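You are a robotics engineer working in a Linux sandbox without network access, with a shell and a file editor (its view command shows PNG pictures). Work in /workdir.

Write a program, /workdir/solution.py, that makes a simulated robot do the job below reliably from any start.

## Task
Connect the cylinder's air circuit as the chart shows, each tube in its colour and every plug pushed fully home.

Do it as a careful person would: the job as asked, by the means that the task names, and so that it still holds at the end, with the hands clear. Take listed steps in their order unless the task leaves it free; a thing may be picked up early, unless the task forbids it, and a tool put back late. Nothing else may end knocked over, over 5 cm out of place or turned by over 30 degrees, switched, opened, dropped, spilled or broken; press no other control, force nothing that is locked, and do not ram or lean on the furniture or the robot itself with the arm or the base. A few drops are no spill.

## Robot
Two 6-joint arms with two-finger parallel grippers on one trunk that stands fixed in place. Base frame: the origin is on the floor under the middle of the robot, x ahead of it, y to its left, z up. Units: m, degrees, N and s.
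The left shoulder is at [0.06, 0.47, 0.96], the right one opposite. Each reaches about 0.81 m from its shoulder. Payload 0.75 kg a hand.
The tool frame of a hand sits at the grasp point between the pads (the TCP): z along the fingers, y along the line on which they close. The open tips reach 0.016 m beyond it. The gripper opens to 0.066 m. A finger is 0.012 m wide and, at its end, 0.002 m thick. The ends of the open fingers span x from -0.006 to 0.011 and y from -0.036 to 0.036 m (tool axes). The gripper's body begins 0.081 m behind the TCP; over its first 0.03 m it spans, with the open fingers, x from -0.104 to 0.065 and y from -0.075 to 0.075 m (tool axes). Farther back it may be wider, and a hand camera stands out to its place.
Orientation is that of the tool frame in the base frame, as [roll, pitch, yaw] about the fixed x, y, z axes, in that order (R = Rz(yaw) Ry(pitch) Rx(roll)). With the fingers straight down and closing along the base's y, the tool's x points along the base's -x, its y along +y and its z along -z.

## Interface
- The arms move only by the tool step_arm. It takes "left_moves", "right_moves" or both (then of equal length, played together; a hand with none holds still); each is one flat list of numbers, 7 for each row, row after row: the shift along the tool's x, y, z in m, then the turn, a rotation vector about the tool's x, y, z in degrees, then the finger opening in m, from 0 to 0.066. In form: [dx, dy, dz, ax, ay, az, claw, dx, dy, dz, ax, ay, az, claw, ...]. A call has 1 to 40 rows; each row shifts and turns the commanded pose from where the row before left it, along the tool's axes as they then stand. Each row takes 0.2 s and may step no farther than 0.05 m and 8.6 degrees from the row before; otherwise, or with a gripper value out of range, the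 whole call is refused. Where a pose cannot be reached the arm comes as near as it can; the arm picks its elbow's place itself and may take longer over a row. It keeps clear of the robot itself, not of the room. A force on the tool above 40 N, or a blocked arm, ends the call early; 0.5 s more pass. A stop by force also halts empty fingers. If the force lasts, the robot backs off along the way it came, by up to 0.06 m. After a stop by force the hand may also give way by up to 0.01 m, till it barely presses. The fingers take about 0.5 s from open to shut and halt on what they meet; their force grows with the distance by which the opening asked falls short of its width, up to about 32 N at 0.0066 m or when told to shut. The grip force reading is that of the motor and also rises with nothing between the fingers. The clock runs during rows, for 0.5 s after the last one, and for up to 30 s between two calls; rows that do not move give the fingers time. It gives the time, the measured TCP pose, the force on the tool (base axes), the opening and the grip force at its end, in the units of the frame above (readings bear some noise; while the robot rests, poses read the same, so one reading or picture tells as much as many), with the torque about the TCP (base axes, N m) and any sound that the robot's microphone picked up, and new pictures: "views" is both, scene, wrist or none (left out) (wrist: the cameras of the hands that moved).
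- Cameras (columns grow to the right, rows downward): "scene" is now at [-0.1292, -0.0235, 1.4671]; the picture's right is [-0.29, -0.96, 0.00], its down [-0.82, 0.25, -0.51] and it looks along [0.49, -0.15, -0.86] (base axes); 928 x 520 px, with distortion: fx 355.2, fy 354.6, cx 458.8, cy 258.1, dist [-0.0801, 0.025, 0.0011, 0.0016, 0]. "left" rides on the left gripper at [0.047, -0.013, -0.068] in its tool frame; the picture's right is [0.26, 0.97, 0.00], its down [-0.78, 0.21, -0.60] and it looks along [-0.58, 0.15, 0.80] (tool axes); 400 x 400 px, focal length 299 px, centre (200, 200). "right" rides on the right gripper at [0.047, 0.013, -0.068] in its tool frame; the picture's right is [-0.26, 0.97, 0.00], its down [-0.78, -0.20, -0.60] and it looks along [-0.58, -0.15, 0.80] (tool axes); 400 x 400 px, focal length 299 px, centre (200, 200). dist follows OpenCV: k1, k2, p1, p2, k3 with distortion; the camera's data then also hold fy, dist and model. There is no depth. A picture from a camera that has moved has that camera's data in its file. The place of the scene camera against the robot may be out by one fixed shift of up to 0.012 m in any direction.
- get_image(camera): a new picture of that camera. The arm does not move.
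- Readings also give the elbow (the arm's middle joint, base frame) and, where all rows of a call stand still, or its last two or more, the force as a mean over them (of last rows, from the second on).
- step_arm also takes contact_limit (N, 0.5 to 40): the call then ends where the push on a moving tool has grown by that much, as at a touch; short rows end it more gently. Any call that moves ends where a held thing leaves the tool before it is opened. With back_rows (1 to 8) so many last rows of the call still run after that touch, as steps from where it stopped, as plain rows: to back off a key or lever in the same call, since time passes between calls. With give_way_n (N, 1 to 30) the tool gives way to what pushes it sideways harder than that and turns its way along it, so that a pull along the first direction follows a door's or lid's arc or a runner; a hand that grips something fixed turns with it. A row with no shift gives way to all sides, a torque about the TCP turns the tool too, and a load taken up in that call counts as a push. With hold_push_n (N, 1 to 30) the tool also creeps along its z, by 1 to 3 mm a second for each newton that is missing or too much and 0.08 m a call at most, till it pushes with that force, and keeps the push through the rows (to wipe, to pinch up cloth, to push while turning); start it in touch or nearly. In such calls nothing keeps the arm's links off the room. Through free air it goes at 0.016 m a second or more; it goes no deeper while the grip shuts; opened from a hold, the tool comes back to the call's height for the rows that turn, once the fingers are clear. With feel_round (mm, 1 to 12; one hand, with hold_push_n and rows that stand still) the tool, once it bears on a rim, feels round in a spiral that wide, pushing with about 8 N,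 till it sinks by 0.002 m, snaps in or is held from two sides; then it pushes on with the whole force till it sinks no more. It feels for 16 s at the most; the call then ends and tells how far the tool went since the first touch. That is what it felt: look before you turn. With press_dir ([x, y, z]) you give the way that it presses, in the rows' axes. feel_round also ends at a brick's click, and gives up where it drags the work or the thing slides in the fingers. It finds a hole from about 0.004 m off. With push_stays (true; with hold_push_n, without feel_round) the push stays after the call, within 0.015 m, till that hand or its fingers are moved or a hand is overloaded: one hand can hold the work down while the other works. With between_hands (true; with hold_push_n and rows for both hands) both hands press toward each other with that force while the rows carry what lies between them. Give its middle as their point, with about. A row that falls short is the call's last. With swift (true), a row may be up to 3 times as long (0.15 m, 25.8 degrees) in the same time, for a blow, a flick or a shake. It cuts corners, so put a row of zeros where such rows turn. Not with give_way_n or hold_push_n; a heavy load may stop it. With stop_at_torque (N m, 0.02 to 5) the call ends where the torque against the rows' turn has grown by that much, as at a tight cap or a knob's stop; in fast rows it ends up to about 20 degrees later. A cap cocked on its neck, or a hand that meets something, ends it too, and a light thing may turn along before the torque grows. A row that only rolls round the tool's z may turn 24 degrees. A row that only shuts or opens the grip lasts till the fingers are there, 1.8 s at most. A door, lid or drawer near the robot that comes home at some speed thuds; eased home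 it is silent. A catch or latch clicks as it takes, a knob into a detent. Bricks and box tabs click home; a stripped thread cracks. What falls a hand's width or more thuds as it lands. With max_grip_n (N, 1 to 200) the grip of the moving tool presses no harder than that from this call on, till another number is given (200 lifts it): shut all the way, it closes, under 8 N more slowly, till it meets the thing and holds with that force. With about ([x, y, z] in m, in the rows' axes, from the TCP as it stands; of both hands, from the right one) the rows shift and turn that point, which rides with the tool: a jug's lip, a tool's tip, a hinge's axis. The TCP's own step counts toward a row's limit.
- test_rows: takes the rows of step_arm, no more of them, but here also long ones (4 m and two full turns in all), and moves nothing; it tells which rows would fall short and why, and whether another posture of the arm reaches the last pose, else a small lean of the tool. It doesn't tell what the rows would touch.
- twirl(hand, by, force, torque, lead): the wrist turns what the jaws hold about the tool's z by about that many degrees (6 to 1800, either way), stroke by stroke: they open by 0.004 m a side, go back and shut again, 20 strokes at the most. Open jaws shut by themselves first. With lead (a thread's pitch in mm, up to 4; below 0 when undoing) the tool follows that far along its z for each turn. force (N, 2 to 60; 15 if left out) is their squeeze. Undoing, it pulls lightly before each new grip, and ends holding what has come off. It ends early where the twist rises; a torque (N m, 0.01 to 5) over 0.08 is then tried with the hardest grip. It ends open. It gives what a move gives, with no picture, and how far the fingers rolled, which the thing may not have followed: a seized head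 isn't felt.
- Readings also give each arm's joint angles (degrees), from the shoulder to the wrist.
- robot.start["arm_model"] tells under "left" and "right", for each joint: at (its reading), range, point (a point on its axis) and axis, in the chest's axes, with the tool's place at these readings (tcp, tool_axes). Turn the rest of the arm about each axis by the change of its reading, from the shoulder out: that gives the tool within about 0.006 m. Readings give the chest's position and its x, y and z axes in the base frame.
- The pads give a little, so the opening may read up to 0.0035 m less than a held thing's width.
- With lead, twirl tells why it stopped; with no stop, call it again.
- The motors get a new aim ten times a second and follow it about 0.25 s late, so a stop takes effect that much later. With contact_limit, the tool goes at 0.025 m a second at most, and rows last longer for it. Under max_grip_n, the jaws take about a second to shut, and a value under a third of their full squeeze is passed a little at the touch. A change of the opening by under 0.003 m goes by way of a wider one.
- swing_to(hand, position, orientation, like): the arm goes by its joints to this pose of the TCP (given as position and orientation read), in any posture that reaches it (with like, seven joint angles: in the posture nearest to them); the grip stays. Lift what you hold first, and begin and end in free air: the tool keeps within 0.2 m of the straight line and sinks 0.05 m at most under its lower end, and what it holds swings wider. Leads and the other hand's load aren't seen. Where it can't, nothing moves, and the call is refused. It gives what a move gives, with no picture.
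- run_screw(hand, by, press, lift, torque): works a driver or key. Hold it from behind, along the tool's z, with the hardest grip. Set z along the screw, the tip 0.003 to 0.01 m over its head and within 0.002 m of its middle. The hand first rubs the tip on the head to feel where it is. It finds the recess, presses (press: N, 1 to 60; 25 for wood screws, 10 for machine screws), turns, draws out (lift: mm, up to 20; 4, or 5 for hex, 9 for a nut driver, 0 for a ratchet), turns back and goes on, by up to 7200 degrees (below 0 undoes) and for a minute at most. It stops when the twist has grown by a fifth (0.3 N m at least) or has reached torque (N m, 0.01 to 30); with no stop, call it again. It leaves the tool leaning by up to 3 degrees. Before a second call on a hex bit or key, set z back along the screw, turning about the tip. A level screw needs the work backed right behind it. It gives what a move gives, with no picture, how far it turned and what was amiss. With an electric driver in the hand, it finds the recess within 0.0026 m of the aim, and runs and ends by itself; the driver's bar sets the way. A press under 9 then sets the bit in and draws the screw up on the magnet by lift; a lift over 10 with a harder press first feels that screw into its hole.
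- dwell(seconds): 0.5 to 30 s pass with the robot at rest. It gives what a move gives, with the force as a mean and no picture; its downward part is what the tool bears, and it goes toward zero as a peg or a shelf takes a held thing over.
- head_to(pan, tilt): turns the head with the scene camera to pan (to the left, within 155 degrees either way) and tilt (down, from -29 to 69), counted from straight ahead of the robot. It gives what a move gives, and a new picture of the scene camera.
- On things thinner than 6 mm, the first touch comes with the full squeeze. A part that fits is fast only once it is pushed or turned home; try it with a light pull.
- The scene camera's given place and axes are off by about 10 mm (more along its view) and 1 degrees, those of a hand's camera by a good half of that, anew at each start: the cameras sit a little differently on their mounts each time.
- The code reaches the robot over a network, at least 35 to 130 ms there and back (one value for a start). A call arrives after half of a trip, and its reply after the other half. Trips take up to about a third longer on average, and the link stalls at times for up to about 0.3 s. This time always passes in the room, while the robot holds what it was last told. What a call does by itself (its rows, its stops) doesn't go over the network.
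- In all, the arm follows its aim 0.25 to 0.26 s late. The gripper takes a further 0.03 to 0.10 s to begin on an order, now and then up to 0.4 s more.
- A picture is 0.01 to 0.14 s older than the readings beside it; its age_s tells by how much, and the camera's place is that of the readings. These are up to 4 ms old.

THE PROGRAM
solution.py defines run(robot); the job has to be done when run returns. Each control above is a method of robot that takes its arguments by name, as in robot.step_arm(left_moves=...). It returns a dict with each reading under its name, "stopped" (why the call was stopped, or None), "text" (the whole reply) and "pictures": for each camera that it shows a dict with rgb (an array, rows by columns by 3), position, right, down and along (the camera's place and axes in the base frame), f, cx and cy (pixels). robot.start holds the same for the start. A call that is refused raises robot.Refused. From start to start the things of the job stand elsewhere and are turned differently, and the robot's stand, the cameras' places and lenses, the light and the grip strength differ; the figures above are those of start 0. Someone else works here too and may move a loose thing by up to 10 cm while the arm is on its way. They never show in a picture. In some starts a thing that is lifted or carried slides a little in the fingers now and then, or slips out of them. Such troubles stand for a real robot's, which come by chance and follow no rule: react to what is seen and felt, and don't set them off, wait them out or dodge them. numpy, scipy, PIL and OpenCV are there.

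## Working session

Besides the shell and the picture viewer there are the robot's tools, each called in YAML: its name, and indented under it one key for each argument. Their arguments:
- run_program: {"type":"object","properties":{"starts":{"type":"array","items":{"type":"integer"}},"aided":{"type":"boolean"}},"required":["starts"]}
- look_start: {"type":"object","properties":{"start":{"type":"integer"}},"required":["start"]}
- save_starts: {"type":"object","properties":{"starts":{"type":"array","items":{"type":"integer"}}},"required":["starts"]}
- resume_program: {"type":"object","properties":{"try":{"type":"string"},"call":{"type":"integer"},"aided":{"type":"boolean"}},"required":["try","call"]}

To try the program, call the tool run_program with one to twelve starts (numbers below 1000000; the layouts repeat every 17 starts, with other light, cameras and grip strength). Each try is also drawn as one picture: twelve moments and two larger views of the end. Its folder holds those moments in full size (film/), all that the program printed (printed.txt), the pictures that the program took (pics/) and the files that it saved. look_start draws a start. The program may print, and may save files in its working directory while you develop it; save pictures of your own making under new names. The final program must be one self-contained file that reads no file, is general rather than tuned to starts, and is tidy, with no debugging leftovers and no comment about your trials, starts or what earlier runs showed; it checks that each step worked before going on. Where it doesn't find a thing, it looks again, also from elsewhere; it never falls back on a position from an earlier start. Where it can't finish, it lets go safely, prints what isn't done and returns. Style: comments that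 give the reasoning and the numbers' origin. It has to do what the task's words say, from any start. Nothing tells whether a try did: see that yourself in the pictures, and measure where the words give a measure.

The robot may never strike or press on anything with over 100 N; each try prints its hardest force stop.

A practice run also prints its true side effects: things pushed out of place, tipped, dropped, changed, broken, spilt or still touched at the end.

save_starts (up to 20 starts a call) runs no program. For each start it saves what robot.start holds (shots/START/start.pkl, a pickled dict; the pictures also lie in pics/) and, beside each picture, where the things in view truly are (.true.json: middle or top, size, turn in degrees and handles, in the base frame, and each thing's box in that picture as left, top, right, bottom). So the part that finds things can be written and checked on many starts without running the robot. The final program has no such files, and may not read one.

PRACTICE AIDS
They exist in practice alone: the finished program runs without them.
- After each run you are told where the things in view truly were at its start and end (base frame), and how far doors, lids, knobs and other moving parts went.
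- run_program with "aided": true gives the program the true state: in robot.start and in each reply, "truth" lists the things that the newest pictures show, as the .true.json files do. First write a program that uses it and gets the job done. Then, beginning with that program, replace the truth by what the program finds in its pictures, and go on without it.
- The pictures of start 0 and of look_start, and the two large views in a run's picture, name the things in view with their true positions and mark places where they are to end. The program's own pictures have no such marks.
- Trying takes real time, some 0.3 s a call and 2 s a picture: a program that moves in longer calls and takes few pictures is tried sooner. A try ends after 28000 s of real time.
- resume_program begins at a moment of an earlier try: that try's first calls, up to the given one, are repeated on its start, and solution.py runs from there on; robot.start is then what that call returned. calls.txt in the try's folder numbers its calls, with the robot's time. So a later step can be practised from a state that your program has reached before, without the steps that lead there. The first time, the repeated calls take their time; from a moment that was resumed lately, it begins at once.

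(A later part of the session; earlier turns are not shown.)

```bash
cd /workdir; cat dev/parts/50_hand.py
```

```text
# ---------------------------------------------------------------------------------------------------- The hands

# A port in clear view matches 0.35 to 0.7; what is no port matches up to 0.2.
NO_PORT, LEAST_PORT = 0.2, 0.27
# From right above, a port lies on the picture's border. So it is measured from behind and beside, where it shows
# whole next to the plug. A tube may hang in the way, so each attempt looks from another place and settles for
# a poorer match. As (behind, outward, above, least match), for the plug's tip.
LOOKOUTS = ((0.035, 0.013, 0.018, 0.38), (0.045, -0.016, 0.026, 0.33),
            (0.03, 0.022, 0.014, 0.3), (0.05, 0, 0.03, LEAST_PORT))
# Both arms reach this point with ease, and a plug that hangs there is above all that stands on the board.
MEETING_POINT = np.array([0.33, 0, 0.88])
# The finger gap reads 11.5 mm on a sleeve, 13.5 on a nut, about 5 on a stem or tube, and under 3 on nothing.
EMPTY_GAP, SLEEVE_GAP, WIDEST_GAP = 0.003, 0.0102, 0.0145


class Hand(Arm):
    """An arm with its camera, and what it can do with a plug."""

    def __init__(self, robot, hand):
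        super().__init__(robot, hand)
        self.outward = 1 if hand == "left" else -1
        given = View(robot.start["pictures"][hand])
        self.camera_place, self.camera_axes = (given.place - self.place) @ self.axes, self.axes.T @ given.axes
        # How far the camera truly sits from its given place, and the single estimates of that.
        self.shift, self.shifts = np.zeros(3), [camera_shift(given, self.place, self.axes, self.gap)]
        # How the board appears to this arm in its plugging posture: shifted by `offset`, turned by `tilt`.
        self.offset, self.tilt = np.zeros(3), NO_TURN
        # The held plug in the tool frame, and how it was grasped.
        self.held, self.grasp = None, None
        # The camera judges distance worst. This is how much farther off it puts a port than it is, as found by feel.
        self.overshoot = 0.0

    def look(self, tilt=NO_TURN):
        """A new view, with a known error of the hand's orientation taken out. It also tells where the hand now is."""
        view = View(self.robot.get_image(camera=self.hand)["pictures"][self.hand])
        self.axes = view.axes @ self.camera_axes.T
        self.place = view.place - self.axes @ self.camera_place
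        self.joints = with_wrist_fixed(self.hand, self.joints, self.place)
        if not self.held and len(self.shifts) < 12:
            # Something dark behind a fingertip spoils an estimate, so the one that most others agree with is taken.
            self.shifts.append(camera_shift(view, self.place, self.axes, self.gap))
            self.shift = min(self.shifts, key=lambda one: sum(min(distance(one, o), 0.002) for o in self.shifts))
            dbg('  shift', mm(self.shifts[-1]), mm(self.shift)) #D
        view.place = self.place + tilt.T @ (view.place + view.axes @ self.shift - self.place)
        view.axes = tilt.T @ view.axes
        return view

    def carry(self, bench, place, axes, height=0.0, step=0.04):
        """Up, across and down to a pose, crossing at `height` or as much higher as clears the bench by 0.02 m."""
        def is_clear(joints):
            return bench.clearance(self.hand, *forward(self.hand, joints)[:2], self.opening) > 0.02

        def plan():
            goal = inverse(self.hand, place, axes, self.joints)
            if goal is None:
                return None
            for level in (height or min(self.place[2], place[2])) + np.arange(0, 0.25, 0.02):
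                up = self.path_to(at_height(self.place, max(self.place[2], level)), self.joints, self.joints, step)
                across = self.path_to(at_height(place, max(place[2], level)), goal, up[-1], step)
                if all(map(is_clear, up[-1:] + across[:-1])):
                    break
            return up + across + self.path_to(place, goal, across[-1], ROW_SHIFT / 2)

        return self.pursue(plan)

    def park(self, bench):
        """Out of the scene camera's way, and of the other arm's."""
        place, axes = np.array([0.3, 0.5 * self.outward, 1.1]), leaning(-30 * self.outward, 10)
        if distance(self.place, place) > 0.03:
            # Down among the plugs there is no room to open wide.
            if self.place[2] > 0.9:
                self.opening = WIDE_OPEN
            if bench:
                self.carry(bench, place, axes, 1.0, 0.048)
            self.swing(inverse(self.hand, place, axes))
            self.set_fingers(WIDE_OPEN)

    def study_fingers(self, openings):
        """Looks at the empty fingers at these openings, and so in front of different things. Gives the last view."""
        for opening in openings:
            self.set_fingers(opening, rows=2)
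            view = self.look()
        return view

    def survey(self, bench):
        """Learns where this arm's readings put the board, from nearly its plugging posture. True if it is seen."""
        # Three ports fit any pose; only more than that are a check.
        centre, most = bench.origin + BOARD_MIDDLE, 3
        self.study_fingers((0.045, 0.025))
        for turn in (0, 15, -15):
            azimuth = self.azimuth_to(centre) + turn
            self.carry(bench, centre - heading(azimuth) * 0.17 + UP * 0.13, leaning(azimuth, 25))
            view = self.study_fingers((WIDE_OPEN,) if turn else (0.025, 0.045, WIDE_OPEN))
            origin, tilt, _ = fit_board(view, bench.origin, self.place, 0.012, 1.5)
            origin, tilt, count = refine_board(view, origin, tilt, self.place)
            dbg('survey', self.hand, 'shift', mm(self.shift), mm(origin - bench.origin), deg(tilt), count) #D
            dbg_pic(view, 'survey', [self.place + tilt @ (origin + p - self.place) for p in PORTS.values()]) #D
            if count > most and distance(origin, bench.origin) < 0.05:
                self.offset, self.tilt, most = origin - bench.origin, tilt, count
            if most > 5:
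                break
        return most > 3

    def look_over(self, bench, spot):
        """A view of the bench round a spot, in the board's frame, from this arm's side."""
        azimuth = self.azimuth_to(spot)
        self.carry(bench, spot - heading(azimuth) * 0.16 + UP * 0.18, leaning(azimuth, 5))
        view = self.look(self.tilt)
        view.place = view.place - self.offset
        return view

    def see_lying(self, bench, colour, expected, within):
        """The plug that lies within this distance of an expected one, as this hand sees it; or None."""
        view = self.look()
        plug = find_near(view, colour, bench, expected, within, UP)
        if plug:
            # A finger that hides part of the sleeve makes it look thin, and so too far off.
            ray = unit(plug.middle - view.place)
            beyond = (plug.middle - expected.middle) @ ray
            if beyond > 0.7 * within:
                return Plug(plug.middle - ray * beyond, plug.tip)
        return plug

    def see_held(self, view, colour, tilt=NO_TURN):
        """Finds the plug between the fingers anew, as it may have slid. False if none is there."""
        axes = tilt.T @ self.axes
        expected = Plug(self.place + axes @ self.held.middle, axes @ self.held.tip)
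        for shift, turn in ((0.002, 4), (0.006, 10)):
            plug, match = fit_plug(view, colour, expected, shift, turn)
            dbg('  held %.2f gap %.4f' % (match, self.gap), seat_text(Plug((plug.middle - self.place) @ axes, plug.tip @ axes))) #D
            if match > 0.3:
                self.held = Plug((plug.middle - self.place) @ axes, plug.tip @ axes)
                return True
        dbg_pic(view, 'notheld') #D
        return False

    def grip(self, colour, grasp, lift):
        """Shuts the fingers, lifts, and checks that they hold the plug. Lets go if they do not."""
        self.grasp, self.held = grasp, seat(grasp.slant, grasp.flipped)
        self.set_fingers(0.0)
        holds = (EMPTY_GAP if grasp.along else SLEEVE_GAP) < self.gap < WIDEST_GAP
        if holds and lift:
            holds = self.follow([self.nearby(self.place + UP * lift)])
        # Held by its stem or tube, a plug is only fetched out, and need not be measured.
        if holds and (grasp.along or self.see_held(self.look(), colour)):
            return True
        dbg('  missed, gap', self.gap) #D
        self.let_go()
        return False

    def let_go(self):
        self.held = None
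        self.set_fingers(GRASP_OPENING)
        self.draw_back()

    def draw_back(self):
        """Draws the fingers back along themselves, then up."""
        back = self.place - self.axes[:, 2] * 0.035 + UP * 0.01
        self.follow([self.nearby(back), self.nearby(back + UP * 0.04)])

    def inspect(self, bench, colour, plug, grasp):
        """Looks at a lying plug from above its grasp; gives it as this hand sees it, or None."""
        place, axes = grasp_pose(plug, grasp._replace(along=0))
        self.opening = 0.05
        if not self.carry(bench, place + UP * 0.07, axes, 0.95):
            return None
        # The errors of the scene camera and of this arm's readings may add up to 0.035 m.
        return self.see_lying(bench, colour, plug, 0.035)

    def pick(self, bench, colour, plug, grasp):
        """Takes up a plug that this hand has inspected. False, with the hand empty, if that fails."""
        def pose(plug, grasp):
            # Following a tip that is raised by more than 5 degrees would bring the gripper's motor down on the table.
            tip = unit(heading(bearing(plug.tip)) + UP * np.clip(plug.tip[2], -0.26, 0.09))
            return grasp_pose(Plug(plug.middle, tip), grasp)

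        # The fingers are wider open for the close look, so as not to hide the sleeve.
        self.opening = 0.033
        place, axes = pose(plug, grasp._replace(along=0))
        arrived = self.carry(bench, place + UP * 0.022, axes, place[2] + 0.07, 0.025)
        plug = arrived and self.see_lying(bench, colour, plug, 0.015)
        if not plug:
            return False
        self.opening, place = grasp.opening, pose(plug, grasp)[0]
        heights = (0.009,)
        if grasp.opening < GRASP_OPENING:
            self.set_fingers(grasp.opening)
            heights = (0.02, 0.009)
        if not self.reply["stopped"] and all(self.settle(place + UP * height, 0.001, 0.003) for height in heights):
            self.follow([self.nearby(place)], press=0)
            if self.place[2] > place[2] + 0.001 and self.force[2] < 8:
                self.follow([self.nearby(place)], press=2)
        dbg('  down', mm(self.place - place), self.force) #D
        # Any higher, and the fingertips would not reach the plug's axis: they have landed on something.
        if self.place[2] > place[2] + 0.007 or self.reply["stopped"]:
            self.draw_back()
            return False
        self.ease()
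        return self.grip(colour, grasp, 0.025)

    def ease(self):
        """Takes the weight off fingers that bear hard on the table, as they would jam in shutting."""
        if self.force[2] > 10:
            z0 = self.place.copy() #D
            self.follow([self.nearby(self.place + UP * 0.001)], press=0)
            dbg('  eased', mm(self.place - z0), self.force) #D

    def touch_down(self, place):
        """Lowers the hand until the fingers bear on something, which may be up to 0.03 m below `place`."""
        for height in np.arange(0.016, -0.033, -0.004):
            self.follow([self.nearby(place + UP * height)], press=0)
            dbg('  lower', mm(height), mm(self.place - place), self.force) #D
            if self.reply["stopped"] or (self.place[2] > place[2] + height + 0.002 and self.force[2] > 6):
                break
        self.ease()

    def drag(self, bench, colour, stretch, grasp, site):
        """Takes a tube by a free stretch and draws it toward a site, so that its plug comes out into the open."""
        place, axes = grasp_pose(stretch, grasp)
        self.opening = 0.05
        if not self.carry(bench, place + UP * 0.06, axes, 0.95):
            return
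        view = self.look() #D
        dbg_pic(view, 'stretch', [s.middle for s in find_stretches(view, colour, bench)], [stretch.middle]) #D
        # The camera looks along the tube, so it shows how far aside that lies even if it arches off the table.
        misses = [at_height(seen.middle - stretch.middle, 0) for seen in find_stretches(self.look(), colour, bench)
                  if distance(seen.middle, stretch.middle) < 0.04 and abs(seen.tip @ stretch.tip) > 0.7]
        dbg('  stretch', *map(mm, misses)) #D
        if not misses:
            return
        aside = np.cross(UP, stretch.tip)
        self.opening, place = GRASP_OPENING, place + aside * (aside @ min(misses, key=np.linalg.norm))
        self.settle(place + UP * 0.03, 0.002, 0.004)
        self.touch_down(place)
        try:
            # Held so lightly, the tube runs through the fingers rather than pull on a plug that is already in.
            self.set_fingers(0.0, max_grip_n=3)
            dbg('  shut', self.gap, self.reply[self.hand + '_grip_force']) #D
            if self.gap > EMPTY_GAP:
                path = [self.joints]
                for pose in drag_poses(self.place + UP * DRAG_HEIGHT, self.axes, self.hand, site.middle):
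                    goal = inverse(self.hand, *pose, path[-1])
                    path += [] if goal is None else [goal]
                # Friction alone reads as up to 15 N; more means that the plug is caught.
                self.follow(path, press=0, contact_limit=18)
                dbg('  dragged', self.gap, mm(self.place - site.middle), self.force) #D
                dbg_scene('dragged') #D
        finally:
            self.set_fingers(GRASP_OPENING, max_grip_n=200)
        self.draw_back()

    def see_upright(self, bench, colour, plug, azimuth, within, steady):
        """A plug that hangs or stands near this one, or None. It may swing, so it is seen twice within `steady`."""
        for look in range(6):
            view, before = self.look(self.tilt), plug
            plug = find_near(view, colour, bench, before, max(within / (1 + look), 0.015), heading(azimuth))
            if not plug or angle_between(plug.tip, -UP) > 45:
                return None
            if look and distance(plug.middle, before.middle) < steady:
                break
            self.wait(0.8)
        return plug

    def take_upright(self, bench, colour, plug, azimuth, slant, stages):
        """Grips a plug that hangs or stands tip down. `stages` are (distance to look from, how far off it may be)."""
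        ahead = heading(azimuth)
        for stage, (short, within) in enumerate(stages):
            axes = leaning(azimuth, slant + np.degrees(np.arcsin(-plug.tip @ ahead)))
            place, axes = plug.middle - axes @ seat(slant).middle + (UP * 0.3 - ahead) * short, self.tilt @ axes
            arrived = self.travel(place, axes, 0.015) if stage else self.carry(bench, place, axes)
            plug = arrived and self.see_upright(bench, colour, plug, azimuth, within, 0.002 + short / 20)
            if not plug:
                return False
        place = plug.middle - self.tilt.T @ self.axes @ seat(slant).middle
        return self.settle(place, 0.001, 0.001) and self.grip(colour, Grasp(0, self.hand, slant), 0)

    def to_tip(self, axes):
        """From the TCP to the held plug's tip, when the tool's axes read so."""
        return self.tilt.T @ axes @ (self.held.middle + self.held.tip * TIP)

    def tip_place(self):
        return self.place + self.to_tip(self.axes)

    def slant(self):
        return np.degrees(np.arctan2(self.held.tip[0], self.held.tip[2]))

    def holds_well(self):
        """Whether the plug still sits so that it can be plugged in: within 8 degrees of the ways that are planned."""
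        return self.gap > 0.008 and self.slant() < max(PLUGGING_SLANTS) + 8 and abs(self.held.tip[1]) < 0.14

    def plugging_axes(self, azimuth, dip=0):
        """Tool axes with the held plug pointing down, or the hand dipped from that by some degrees."""
        return self.tilt @ leaning(azimuth, self.slant() - dip)

    def hang(self, bench, point):
        """Lifts the whole tube, brings its free plug to hang at this point, and lets its swinging die down."""
        place, azimuth = hanging_pose(self.hand, point)
        done = self.carry(bench, place, self.plugging_axes(azimuth), 1.15)
        self.wait(2)
        return done

    def take_over(self, bench, colour, giver):
        """Takes the free plug of the tube that the other hand holds, in mid-air, and then the whole tube."""
        azimuth, stages = self.azimuth_to(MEETING_POINT), ((0.13, 0.12), (0.04, 0.03), (0, 0.02))
        if not giver.hang(bench, MEETING_POINT):
            return False
        if not self.take_upright(bench, colour, Plug(MEETING_POINT, -UP), azimuth, 53, stages):
            return False
        # The hands now change heights, so that the plug which is let go already hangs from its tube.
        if self.travel(at_height(self.place - heading(azimuth) * 0.08, 1.17), self.axes):
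            giver.travel(at_height(giver.place, 0.925), giver.axes)
        if self.gap < EMPTY_GAP:
            self.let_go()
            return False
        giver.let_go()
        giver.park(bench)
        return True

    def lay_tail(self, bench, site, port):
        """Sets the tube's free plug down beyond a site, from where it then trails toward the port."""
        midway = at_height(0.45 * landing(site) + 0.55 * port, 0.96)
        axes = self.plugging_axes(self.azimuth_to(midway))
        return self.hang(bench, over_landing(site)) and self.travel(midway, axes, 0.015)

    def lay_at(self, bench, site, grasp, height):
        """Lowers the held plug onto a site. It comes from behind, so that its tube trails. True if it got there."""
        place, axes = grasp_pose(site, grasp)
        starts = [place - site.tip * back + UP * (0.07 + back / 2) for back in (0.1, 0.05, 0)]
        above = next((point for point in starts if within_reach(self.hand, point, axes)), starts[-1])
        if not (self.carry(bench, above, axes, height) and self.travel(place + UP * 0.02, axes)):
            return False
        self.follow([self.nearby(place + UP * 0.004)])
        return True

    def put_down(self, bench, anchor, ways):
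        """Lays the held plug where it is well grasped in one of these ways, or else where this hand gets it again."""
        way = Way(0, self.hand, self.grasp.slant, self.grasp.flipped)
        for wanted in (ways, ways_of(self.hand, CARRYING_WAYS)):
            _, site = laying_site(bench, resting_sites(bench, anchor, wanted), way) or (0, None)
            dbg('  put down', site and (mm(site.middle - bench.origin)[:2], round(bearing(site.tip))), self.gap) #D
            # A loose tube is lifted clear of the board; one that is plugged in would not reach so high.
            if site and self.gap > EMPTY_GAP and self.lay_at(bench, site, Grasp(*way), 0.88 if anchor else 1.1):
                break
        self.let_go()

    def lookout(self, bench, name, azimuth, step, row):
        """Place of the held plug's tip, and dip of the hand, to see a port from a `step` off it (ahead, left, up).

        The tip keeps above whatever stands there. As far as the arm allows, the hand dips until the port
        is `row` pixels inside the picture, whose middle is row 200 at a focal length of 299.
        """
        point = bench.port(name) + rot_z(azimuth) @ step
        point[2] = max(point[2], bench.height(point, 0.012) + 0.006)
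        point, port, chosen = point + self.offset, bench.port(name) + self.offset, 0
        for dip in range(0, 19, 3):
            axes = self.plugging_axes(azimuth, dip)
            place, chosen_axes = point - self.to_tip(axes), self.tilt.T @ axes
            if not within_reach(self.hand, place, axes):
                break
            chosen, camera = dip, place + chosen_axes @ (self.camera_place + self.camera_axes @ self.shift)
            _, down, along = (port - camera) @ chosen_axes @ self.camera_axes
            if down / along > (row - 200) / 299:
                break
        return point, chosen

    def move_tip(self, azimuth, target, dip):
        """Brings the held plug's tip to a place close by, pointing straight down but for the hand's dip."""
        def plan():
            turn = np.cross(self.tilt.T @ self.axes @ self.held.tip, rot_z(azimuth) @ rot_y(dip) @ -UP)
            return [self.nearby(target - rot_about(turn) @ self.to_tip(self.axes), turn)]

        return self.pursue(plan)

    def see_port(self, bench, colour, name, spread, depth, best):
        """Looks at the held plug and the port, and corrects the board's offset by it. Gives the best match so far."""
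        view, expected = self.look(self.tilt), bench.port(name) + self.offset
        if not self.see_held(view, colour, self.tilt):
            return best
        port, match = fit_port(view, expected, spread, depth, name)
        dbg_state(self, 'port', port, view, name=name, match=match, expected=expected, colour=colour) #D
        dbg('  port', name, '%.2f' % match, mm(port - bench.port(name) - self.offset), 'tip', mm(self.tip_place() - port), 'tilt', (mm(self.tilt.T @ self.axes @ self.held.tip)[:2] * 0.057).round(1)) #D
        dbg_pic(view, 'port' + name, [port + heading(a) * 0.0075 for a in range(0, 360, 30)], [self.tip_place()]) #D
        if match < LEAST_PORT:
            return best
        # A partly hidden port still shows its direction well, but not its distance.
        best, ray = max(best, match), unit(port - view.place)
        trust = ((match - NO_PORT) / (best - NO_PORT)) ** 2
        self.offset = port - bench.port(name) - ray * (ray @ (port - expected)) * (1 - trust)
        return best

    def insert(self, bench, colour, name):
        """Pushes the held plug into a port, which is then plugged or doubtful, and lets go. Else it keeps the plug."""
        azimuth, best = approach(bench, self.hand, name, max(self.grasp.slant, self.slant() - 5)), 0
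        for behind, aside, above, least in LOOKOUTS:
            if azimuth is None or not self.holds_well():
                return
            point, dip = self.lookout(bench, name, azimuth, [-behind, aside * self.outward, above], 50)
            axes = self.plugging_axes(azimuth, dip)
            if not self.carry(bench, point - self.to_tip(axes), axes, 0.86):
                return
            # From the survey's posture to this one, the arm's error may have changed by 20 mm.
            best = self.see_port(bench, colour, name, *((0.004, 0.006) if best else (0.013, 0.01)), best)
            closer = self.lookout(bench, name, azimuth, [-0.018, aside * self.outward, 0.007], 32)
            if not (best and self.holds_well() and self.move_tip(azimuth, *closer)):
                continue
            best = self.see_port(bench, colour, name, 0.002, 0.004, best)
            if best < least or not self.move_tip(azimuth, bench.port(name) + self.offset + UP * 0.006, 0):
                continue
            self.see_port(bench, colour, name, 0.0015, 0.0002, best)
            # A plug that has slipped out of the fingers here may have been left standing in the port.
            if (self.find_bore(bench.port(name) + self.offset) and self.push_home()) or self.gap < EMPTY_GAP:
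                dbg_state(self, 'seated', bench.port(name) + self.offset) #D
                (bench.plugged if self.snapped else bench.doubtful).add(name)
                self.let_go()
                return

    def find_bore(self, port):
        """From just above a port, lowers the held plug's stem into its bore. If it misses, rises and gives False."""
        sight = rot_z(bearing(self.axes[:, 2]))
        port = port - sight[:, 0] * self.overshoot
        place, self.snapped = port - self.to_tip(self.axes), False
        self.settle(place + UP * 0.004)
        dbg('  settled', mm(self.tip_place() - port)) #D
        self.follow([self.nearby(place - UP * 0.006)], press=0)
        dbg('  touch', mm(self.tip_place() - port), self.force) #D
        dbg_state(self, 'touch', port) #D
        touch = (self.tip_place() - port)[2]
        if touch > -0.004:
            self.feel_round()
            dbg('  felt', mm(self.tip_place() - port), self.force, (self.reply['stopped'] or '')[28:60]) #D
        # In the bore, the tip reads within 1 mm to the side and, as the arm yields, 2.5 +- 2 mm ahead. What
        # sinks three or four times as far out has slid down beside the port.
        ahead, aside, height = (self.tip_place() - port) @ sight
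        sunk, centred = height < max(touch, -0.001) - 0.003, abs(ahead - 0.0025) < 0.007 and abs(aside) < 0.005
        if self.snapped or (sunk and centred):
            return True
        # A stem slides off the collar on the side where it was set down. The bore's mouth forgives about 3 mm.
        if not centred:
            self.overshoot = np.clip(self.overshoot + 0.002 * ahead / np.hypot(ahead, aside), -0.003, 0.003)
            dbg('  overshoot', mm(self.overshoot)) #D
        return not self.draw_up()

    def draw_up(self):
        """Pulls the held plug up, rocking it, until its stem is clear of a bore. False if it stays fast."""
        lever, low = self.to_tip(self.axes), self.place[2]
        for force in (3, 6, 9, 12):
            self.bear(-force, lever, 6)
            dbg('  pull', force, mm(self.place[2] - low), (self.force @ rot_z(bearing(self.axes[:, 2]))).round(1)) #D
            if self.place[2] > low + STEM:
                self.resume()
                self.follow([self.nearby(at_height(self.place, low + 0.045))])
                if not self.command_known:
                    self.swing(self.wanted)
                return True
        return False

    def push_home(self):
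        """Pushes the held plug, which stands in a bore, until it snaps; else draws it out. True if it stays in."""
        lever = self.to_tip(self.axes)
        z0 = self.place.copy() #D

        def push(*steps):
            for force, sway in steps:
                if not self.snapped:
                    self.bear(force, lever, sway)
                    dbg('  bear', force, sway, mm((self.place - z0) @ rot_z(bearing(self.axes[:, 2]))), (self.force @ rot_z(bearing(self.axes[:, 2]))).round(1)) #D

        # The latch takes about 10 N. A plug that needs more is bound by a side force, which swaying frees.
        # Above 18 N it starts to slide in the fingers, so that is kept for one that will not come out either.
        push((9, 0), (12, 0), (12, 9), (15, 9), (18, 9))
        if not self.snapped and self.draw_up():
            return False
        push((12, 9), (17, 9), (22, 6))
        self.bear(0, lever)
        self.resume()
        return True

    def push_again(self, bench, colour, name, slant):
        """Grips a doubtful plug where it stands. If it now snaps, or again cannot be drawn out, it is home."""
        plug = Plug(bench.port(name) + self.offset + UP * (TIP - STEM + 0.002), -UP)
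        azimuth = approach(bench, self.hand, name, slant)
        self.opening, self.snapped = GRASP_OPENING, False
        if not self.take_upright(bench, colour, plug, azimuth, slant, ((0.035, 0.02), (0.01, 0.012))):
            return
        if self.push_home():
            bench.plugged.add(name)
            self.let_go()
        else:
            self.insert(bench, colour, name)
```

```bash
cd /workdir; cat dev/parts/30_bench.py dev/parts/35_plan.py
```

```text
# ---------------------------------------------------------------------------------------------------- The bench

# The circuit on the chart: tube colour and its two ports. M is the main valve, P the push-button valve,
# A and B the distributor, C and R the cylinder's ends. Far ports come first, so that no tube arches in their way.
CIRCUIT = [("red", "R", "M2"), ("red", "C", "M4"), ("yellow", "M14", "P2"), ("blue", "P1", "A"), ("blue", "M1", "B")]
PORT_COLOUR = {name: colour for colour, *ports in CIRCUIT for name in ports}
COLOURS = sorted(set(PORT_COLOUR.values()))

# The board is one fixed assembly, square to the bench; only its place varies. Its measures, from the hand
# cameras' pictures, are in mm from the top of port M14: ports as (x, y), parts as (x0, x1, y0, y1, top).
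TABLE, PORT_TOP = 0.740, 0.791
PORTS = {name: np.array([x, y, 0]) / 1000 for name, (x, y) in {
    "M14": (0, 0), "M1": (-26, -64), "M4": (26, -42), "M2": (26, -88), "C": (140, 69), "R": (140, -51),
    "P2": (50, 102), "P1": (50, 144), "B": (-35, 114), "A": (-35, 164)}.items()}
PARTS = {name: np.array(box) / 1000 for name, box in {
    "plate": (-100, 173, -135, 220, -35), "valve": (-56, 42, -109, 17, -13), "silencers": (-78, -56, -92, -35, -18),
    "button valve": (17, 66, 77, 205, -13), "button": (34, 66, 170, 202, 10), "distributor": (-63, -17, 88, 185, -13),
    "hose": (-92, -63, 170, 186, -15), "cylinder": (112, 150, -110, 88, -13)}.items()}
BOARD_MIDDLE, PLATE_TOP, PARTS_TOP = np.array([0.04, 0.04, 0]), PORT_TOP + PARTS["plate"][-1], PORT_TOP - 0.013
COLLAR_RADIUS, BORE_RING_RADIUS = 0.0075, 0.0039

# The chart is 0.42 m wide and leans back by 30 degrees, whose tangent is 0.57.
CHART_HALF_WIDTH, CHART_LEAN = 0.21, 0.57
# The robot's own deck, with the margin that test_rows keeps from it.
DECK_FRONT, DECK_TOP = 0.178, 0.86

# A plug is a coloured sleeve, a hex nut and a stem, measured in the hand cameras' pictures. Its middle is where
# sleeve and nut meet, and its tip lies TIP ahead of that.
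SLEEVE, PLUG_RADIUS, TIP, STEM = 0.018, 0.0063, 0.020, 0.012
SLEEVE_CENTRE, TUBE_RADIUS = 0.0095, 0.003
# A tube lets its free plug lie this far from the port of the other. Held up, that plug hangs below and ahead.
TETHER, HANGS_BELOW, HANGS_AHEAD = 0.31, 0.33, 0.06
# The two corners of a finger's end in the tool frame, the one on the camera's side first.
FINGERTIP = np.array([[0.0072, 0, 0.016], [-0.0022, 0, 0.016]])

Plug = namedtuple("Plug", "middle tip")


def sleeve_of(plug):
    return plug.middle - plug.tip * SLEEVE_CENTRE


def lie_alike(a, b):
    """Whether two sightings are of one plug that has not moved, within the scene camera's scatter."""
    return distance(a.middle, b.middle) < 0.012 and angle_between(a.tip, b.tip) < 30


def hand_points(hand, opening):
    """Points on the outside of a hand, in its tool frame; the first eight are the fingertips' corners.

    In order: the wedge-shaped fingers, the camera, the fingers' rail, the gripper's motor and the wrist.
    """
    def box(xs, ys, zs):
        return list(product(xs, ys, zs))

    points = []
    for share in (0, 0.15, 0.3, 0.5, 0.75, 1):
        x, y = FINGERTIP[:, 0] + np.array([0.024, -0.027]) * share, opening / 2 + 0.002 + 0.028 * share
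        points += box(x, (-y, -opening / 2, opening / 2, y), [FINGERTIP[0, 2] - 0.074 * share])
    camera = -0.013 if hand == "left" else 0.013
    points += box((0.04, 0.065), camera + np.array([-0.012, 0, 0.012]), (-0.068, -0.09))
    points += box((-0.02, 0.02), np.linspace(-0.075, 0.075, 11), (-0.081, -0.108))
    points += box((-0.12, -0.1, -0.08, -0.05), (-0.02, -0.007, 0.007, 0.02), (-0.107, -0.13, -0.15))
    points += box((-0.035, 0.035), (-0.035, 0, 0.035), (-0.13, -0.16, -0.19, -0.22))
    return np.array(points)


class Bench:
    """Where the board is, which ports are plugged, and how high things stand on the bench."""

    def __init__(self, origin, chart, chart_yaw, plugged=()):
        self.origin, self.chart, self.chart_yaw, self.plugged = origin, chart, chart_yaw, set(plugged)
        # Ports in which a plug may stand without being latched.
        self.doubtful = set()
        # The loose plugs as last seen, and the grasps that have failed, each with its plug.
        self.lying, self.missed = [], []

    def port(self, name):
        return self.origin + PORTS[name]

    def anchor(self, ports):
        """The one of a tube's ports that is plugged already, or None."""
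        return next((name for name in ports if name in self.plugged), None)

    def near_finished(self, point, colour):
        """Whether a finished tube of this colour could pass through a point."""
        return any(sum(distance(point, self.port(name)) for name in ports) < TETHER + 0.02
                   for its_colour, *ports in CIRCUIT if its_colour == colour and set(ports) <= self.plugged)

    def fixed_colour(self, colour):
        """Points on what might be taken for a lying plug of this colour: seated plugs, collars, the supply hose."""
        seated = [self.port(name) + UP * height for name in self.plugged for height in (0.013, 0.021)
                  if PORT_COLOUR[name] == colour]
        if colour != "blue":
            return seated
        hose = [self.origin + np.array([x, 178, z]) / 1000 for x, z in ((-66, -22), (-75, -22), (-84, -24), (-87, -32))]
        return seated + [self.port(name) - UP * 0.003 for name in PORTS] + hose

    def height(self, points, margin=0.0):
        """Top of what stands under each point or within `margin` of it."""
        ports = [(x - 0.008, x + 0.008, y - 0.008, y + 0.008, 0.035 * (name in self.plugged))
                 for name, (x, y, _) in PORTS.items()]
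        x0, x1, y0, y1, top = np.array([*PARTS.values(), *ports]).T
        x, y = np.moveaxis(points[..., None, :2] - self.origin[:2], -1, 0)
        wide = np.asarray(margin)[..., None]
        over = (x0 - wide < x) & (x < x1 + wide) & (y0 - wide < y) & (y < y1 + wide)
        # The chart's place is only known to 0.01 m.
        behind, along, _ = np.moveaxis((points - self.chart) @ rot_z(self.chart_yaw), -1, 0)
        chart = TABLE + (behind + margin + 0.01) / CHART_LEAN * (np.abs(along) < CHART_HALF_WIDTH + margin + 0.01)
        deck = DECK_TOP * (points[..., 0] < DECK_FRONT + margin)
        return np.maximum.reduce([np.where(over, PORT_TOP + top, TABLE).max(-1), chart, deck])

    def near_plug(self, points, room, but=None):
        """Whether, seen from above, a point is within `room` of a loose plug's axis. `but` is a plug to leave out."""
        for plug in self.lying:
            along, aside, _ = np.transpose((points - plug.middle) @ rot_z(bearing(plug.tip)))
            beyond = along - np.clip(along, -SLEEVE, TIP - STEM)
            if np.any(np.hypot(beyond, aside) < room) and not (but and lie_alike(plug, but)):
                return True
        return False

    def is_open_table(self, point):
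        """Whether a point is well clear of the board, the chart and the bench's edges.

        Those are 0.27 m in front of the board's middle and over 0.5 m to either side.
        """
        x, y, _ = point - self.origin - BOARD_MIDDLE
        return x > -0.2 and abs(y) < 0.47 and self.height(point, 0.03) <= TABLE

    def clearance(self, hand, place, axes, opening, slack=0.003):
        """Least height of the hand, its fingertips apart, over what is within `slack` of it.

        The hand's orientation may be off by some 5 degrees, so the slack grows by 0.08 of the distance from the TCP.
        """
        local = hand_points(hand, opening)[8:]
        points = place + local @ axes.T
        return (points[:, 2] - self.height(points, slack + 0.08 * np.linalg.norm(local, axis=1))).min()


# ---------------------------------------------------------------------------------------------------- Planning

# The fingers' slant to a plug, the best first. At the port it is also their lean from upright.
# Below 50 the gripper's motor meets the table at the grasp; above 66 the camera no longer sees the port.
PLUGGING_SLANTS = (55, 52, 58, 61, 64, 66)
# This leaves 7 mm on either side of the sleeve.
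GRASP_OPENING = 0.026
# Where there is no room for that, a plug can still be fetched out with the fingers less open: by its sleeve,
# by the tube right behind it or by its stem. As (along, opening, the slants that keep the fingers off the rest).
TIGHT_GRIPS = ((0, 0.019, (75, 90, 105)), (-0.019, 0.014, (75, 90)), (0.0255, 0.014, (90, 105)))
# What it costs that there is no grasp at all: more than the most awkward one.
NO_GRASP = 12
# A tube is dragged with the fingertips so high that they pass over the board's plate and over loose plugs.
DRAG_HEIGHT = 0.024

# `flipped` has the camera on the side of the plug's tube. `swing` is how far the hand is turned off the plug's
# direction; the closing pads bring the plug into line. `roll` leans the hand to one side. `along` moves the
# grasp from the sleeve toward the tip, and `slack` is the room kept beside the fingers.
Grasp = namedtuple("Grasp", "cost hand slant flipped swing roll along opening slack",
                   defaults=(False, 0, 0, 0, GRASP_OPENING, 0.003))
# A way to hold a plug, whatever its place.
Way = namedtuple("Way", "cost hand slant flipped")
# A hand, the port it plugs into, the ways to hold the plug for that, and where the tube's other plug is to lie.
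Route = namedtuple("Route", "cost hand port ways site")

# Ways to hold a plug that is only handed over, and ways to hold one that is only laid somewhere better.
LIFTING_WAYS = [Way(abs(slant - 65) / 15, hand, slant, False) for hand in SHOULDER for slant in (65, 55, 75, 90)]
CARRYING_WAYS = [Way(abs(slant - 90) / 15, hand, slant, flipped) for hand in SHOULDER
                 for flipped, slants in ((False, (90, 75, 105, 60, 52)), (True, (90, 75, 105))) for slant in slants]


def ways_of(hand, ways):
    return [way for way in ways if way.hand == hand]


def within_reach(hand, place, axes):
    """Whether the arm reaches a pose with some degrees of each joint to spare for the small moves that follow."""
    q, spare = inverse(hand, place, axes), np.array([5, 3, 6, 8, 5, 8])
    return q is not None and np.all((JOINT_LOW + spare <= q) & (q <= JOINT_HIGH - spare))


def seat(slant, flipped=False):
    """A plug, in the tool frame, that is well gripped with the fingers at `slant` to it.

    The fingertips reach past its axis by nearly its radius, and stay 3 mm behind the nut:
    gripped by the nut, which is wider than the sleeve, a plug pivots at a light touch.
    """
    s, c = np.sin(np.radians(slant)), np.cos(np.radians(slant))
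    tip, below = np.array([[s, 0, c], [-c, 0, s]]) * [-1 if flipped else 1, 1, 1]
    return Plug(tip * ((FINGERTIP @ tip).max() + 0.003) + below * ((FINGERTIP @ below).max() - 0.0057), tip)


def approach(bench, hand, name, slant):
    """Azimuth from which this hand has room to push a plug into a port at this slant, or None.

    If it can, the wrist stays bent by 10 degrees: when it is straight, feeling for the bore sets it spinning.
    """
    port = bench.port(name)
    for least_bend, turn in product((10, 0), (0, -6, 6, -12, 12, -18, 18)):
        azimuth = bearing(port - SHOULDER[hand]) + turn
        axes = leaning(azimuth, slant)
        place = port + UP * (TIP - STEM) - axes @ seat(slant).middle
        if (within_reach(hand, place, axes) and within_reach(hand, place + UP * 0.06, axes)
                and abs(inverse(hand, place, axes)[4]) >= least_bend
                and bench.clearance(hand, place, axes, GRASP_OPENING) > 0.006):
            return azimuth
    return None


def plugging_ways(bench, name):
    """The ways to hold a plug in which it can go straight on into this port."""
    return [Way(abs(slant - PLUGGING_SLANTS[0]) / 5, hand, slant, False)
            for hand, slant in product(SHOULDER, PLUGGING_SLANTS) if approach(bench, hand, name, slant) is not None]


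def grasp_pose(plug, grasp):
    """TCP and tool axes for a grasp of this plug."""
    tip = rot_z(grasp.swing) @ plug.tip
    above = rot_about(tip * np.radians(grasp.roll)) @ unit(UP - tip * tip[2])
    s, c = np.sin(np.radians(grasp.slant)), np.cos(np.radians(grasp.slant))
    z, x = c * tip - s * above, (s * tip + c * above) * (-1 if grasp.flipped else 1)
    axes = np.c_[x, np.cross(z, x), z]
    return plug.middle + plug.tip * grasp.along - axes @ seat(grasp.slant, grasp.flipped).middle, axes


def can_grasp(bench, plug, grasp):
    """Whether a grasp, and the look from above it, are in reach, with only the fingertips near the bench."""
    place, axes = grasp_pose(plug, grasp)
    if not all(within_reach(grasp.hand, place + UP * height, axes) for height in (0, 0.07)):
        return False
    fingertips = place + hand_points(grasp.hand, grasp.opening)[:8] @ axes.T
    return ((fingertips[:, 2] - bench.height(fingertips, grasp.slack)).min() > -0.004
            and bench.clearance(grasp.hand, place, axes, grasp.opening, grasp.slack) > 0.003 + max(grasp.slack, 0)
            and not bench.near_plug(fingertips, PLUG_RADIUS + grasp.slack, plug))


def tight_grasps(ways):
    """Grasps for a cramped place. As a last resort the fingers may brush the board: they are wedges, and give."""
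    choices = product(ways, (0, -12, 12), (0, -12, 12, -24, 24), TIGHT_GRIPS, (0.002, 0, -0.003))
    return [Grasp(way.cost + 5 + abs(swing) / 8 + abs(roll) / 12 - 1500 * slack, *way[1:], swing, roll, *grip, slack)
            for way, swing, roll, (*grip, slants), slack in choices if way.slant in slants]


def best_grasp(bench, plug, ways, rolls=(0, -8, 8), tight=False):
    """The most forgiving grasp, held in one of these ways, that is in reach and clear; or None."""
    choices = [Grasp(way.cost + (swing / 12) ** 2 + abs(roll) / 5, *way[1:], swing, roll)
               for way, swing, roll in product(ways, (0, -10, 10, -20, 20, -28, 28), rolls)]
    if tight:
        choices += tight_grasps(ways)
    missed = [old for where, old in bench.missed if lie_alike(where, plug)]

    def cost(new):
        """A grasp much like one that has failed here gives way to others."""
        return new.cost + 3 * sum((old.hand, old.along, old.opening) == (new.hand, new.along, new.opening)
                                  and abs(old.swing - new.swing) + abs(old.slant - new.slant) <= 10 for old in missed)

    possible = (grasp for grasp in sorted(choices, key=cost) if can_grasp(bench, plug, grasp))
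    return next((grasp._replace(cost=cost(grasp)) for grasp in possible), None)


def turned(plug, degrees):
    return Plug(plug.middle, rot_z(degrees) @ plug.tip)


def grasp_cost(bench, plug, ways):
    grasp = best_grasp(bench, plug, ways, rolls=(0,))
    return grasp.cost if grasp else NO_GRASP


def hanging_pose(hand, point):
    """TCP and azimuth from which a tube's free plug hangs at this point."""
    azimuth = bearing(point - SHOULDER[hand])
    return point - heading(azimuth) * HANGS_AHEAD + UP * HANGS_BELOW, azimuth


def landing(site):
    """Where to set a free plug down, to be dragged to a site; dragging turns it to point away from its port."""
    return site.middle + site.tip * 0.05


def over_landing(site):
    """Where the free plug hangs before it comes down aslant, so that it topples with its tip away from the port."""
    return landing(site) + site.tip * 0.035 + UP * 0.045


def can_hang(hand, site):
    place, azimuth = hanging_pose(hand, over_landing(site))
    axes = leaning(azimuth, PLUGGING_SLANTS[0])
    return all(within_reach(hand, place + UP * height, axes) for height in (-0.03, 0.02))


def tail_sites(bench, anchor, ways, radius):
    """Where, at this distance from port `anchor` and pointing away from it, a plug is grasped in one of these ways.

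    Gives (cost, plug), the best first. A plug only lands near where it is aimed, and turned by
    some 25 degrees, so each site counts by its surroundings.
    """
    def cost(site):
        if not (bench.is_open_table(site.middle) and bench.is_open_table(landing(site))):
            return NO_GRASP
        return np.mean([grasp_cost(bench, turned(site, turn), ways) for turn in (-25, 0, 25)])

    centre = at_height(bench.port(anchor), TABLE + PLUG_RADIUS)
    sites = [Plug(centre + heading(a) * radius, heading(a)) for a in range(0, 360, 10)]
    costs = np.array([cost(site) for site in sites])
    around = (np.roll(costs, 1) + 2 * costs + np.roll(costs, -1)) / 4
    return [(around[i], sites[i]) for i in np.argsort(around) if costs[i] < NO_GRASP]


def resting_sites(bench, anchor, ways):
    """Like tail_sites, for a plug that a hand lays down. That of a loose tube goes beside the board, pointing at it."""
    if anchor:
        return tail_sites(bench, anchor, ways, TETHER - 0.03)
    centre = at_height(bench.origin + BOARD_MIDDLE, TABLE + PLUG_RADIUS)
    sites = [Plug(centre + [x, 0.25 * side, 0], heading(turn - 90 * side))
             for side, x, turn in product((-1, 1), (-0.09, -0.04, 0.01, 0.06, -0.14), (-25, 0, 25))]
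    rated = [(grasp_cost(bench, site, ways), site) for site in sites]
    return sorted((pair for pair in rated if pair[0] < NO_GRASP), key=lambda pair: pair[0])


def laying_site(bench, sites, way):
    """The best of these sites, turned a little if need be, at which a plug held in this way can be laid; or None."""
    # A plug may roll a little when it is let go, so it is given 0.04 m of room if there is that much.
    sites = [(cost + 6 * bench.near_plug(site.middle, 0.04), site) for cost, site in sites]
    rated = [(cost + abs(turn) / 8, turned(site, turn)) for cost, site in sites for turn in (0, -15, 15, -30, 30)]
    rated.sort(key=lambda pair: pair[0])
    return next((pair for pair in rated if can_grasp(bench, pair[1], Grasp(*way))), None)


def drag_poses(start, axes, hand, end):
    """Poses, 0.02 m apart, from a grasp straight to over a point. The hand turns along with its arm."""
    places = np.linspace(start, at_height(end, start[2]), int(distance(start, end) / 0.02) + 2)
    return [(place, rot_z(bearing(place - SHOULDER[hand]) - bearing(start - SHOULDER[hand])) @ axes) for place in places]


def can_drag(bench, stretch, grasp, site):
    """Whether a tube can be drawn from a stretch to a site, far enough to matter and over nothing but the plate."""
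    start, axes = grasp_pose(stretch, grasp)
    return distance(stretch.middle, site.middle) > 0.1 and all(
        within_reach(grasp.hand, place, axes) and bench.height(place, 0.015) <= PLATE_TOP
        and bench.clearance(grasp.hand, place, axes, 0) > 0.006
        for place, axes in drag_poses(start + UP * DRAG_HEIGHT, axes, grasp.hand, site.middle))


def routes(bench, ports):
    """The routes that a tube's next plug can take."""
    free, found = [name for name in ports if name not in bench.plugged], []
    for name in free:
        ways, sites = plugging_ways(bench, name), [(0, None)]
        for other in set(free) - {name}:
            after = Bench(bench.origin, bench.chart, bench.chart_yaw, bench.plugged | {name})
            sites = tail_sites(after, name, plugging_ways(after, other), TETHER)
        for hand in SHOULDER:
            best = next(((cost, site) for cost, site in sites if site is None or can_hang(hand, site)), None)
            if best and ways_of(hand, ways):
                found.append(Route(best[0], hand, name, ways_of(hand, ways), best[1]))
    return found
```

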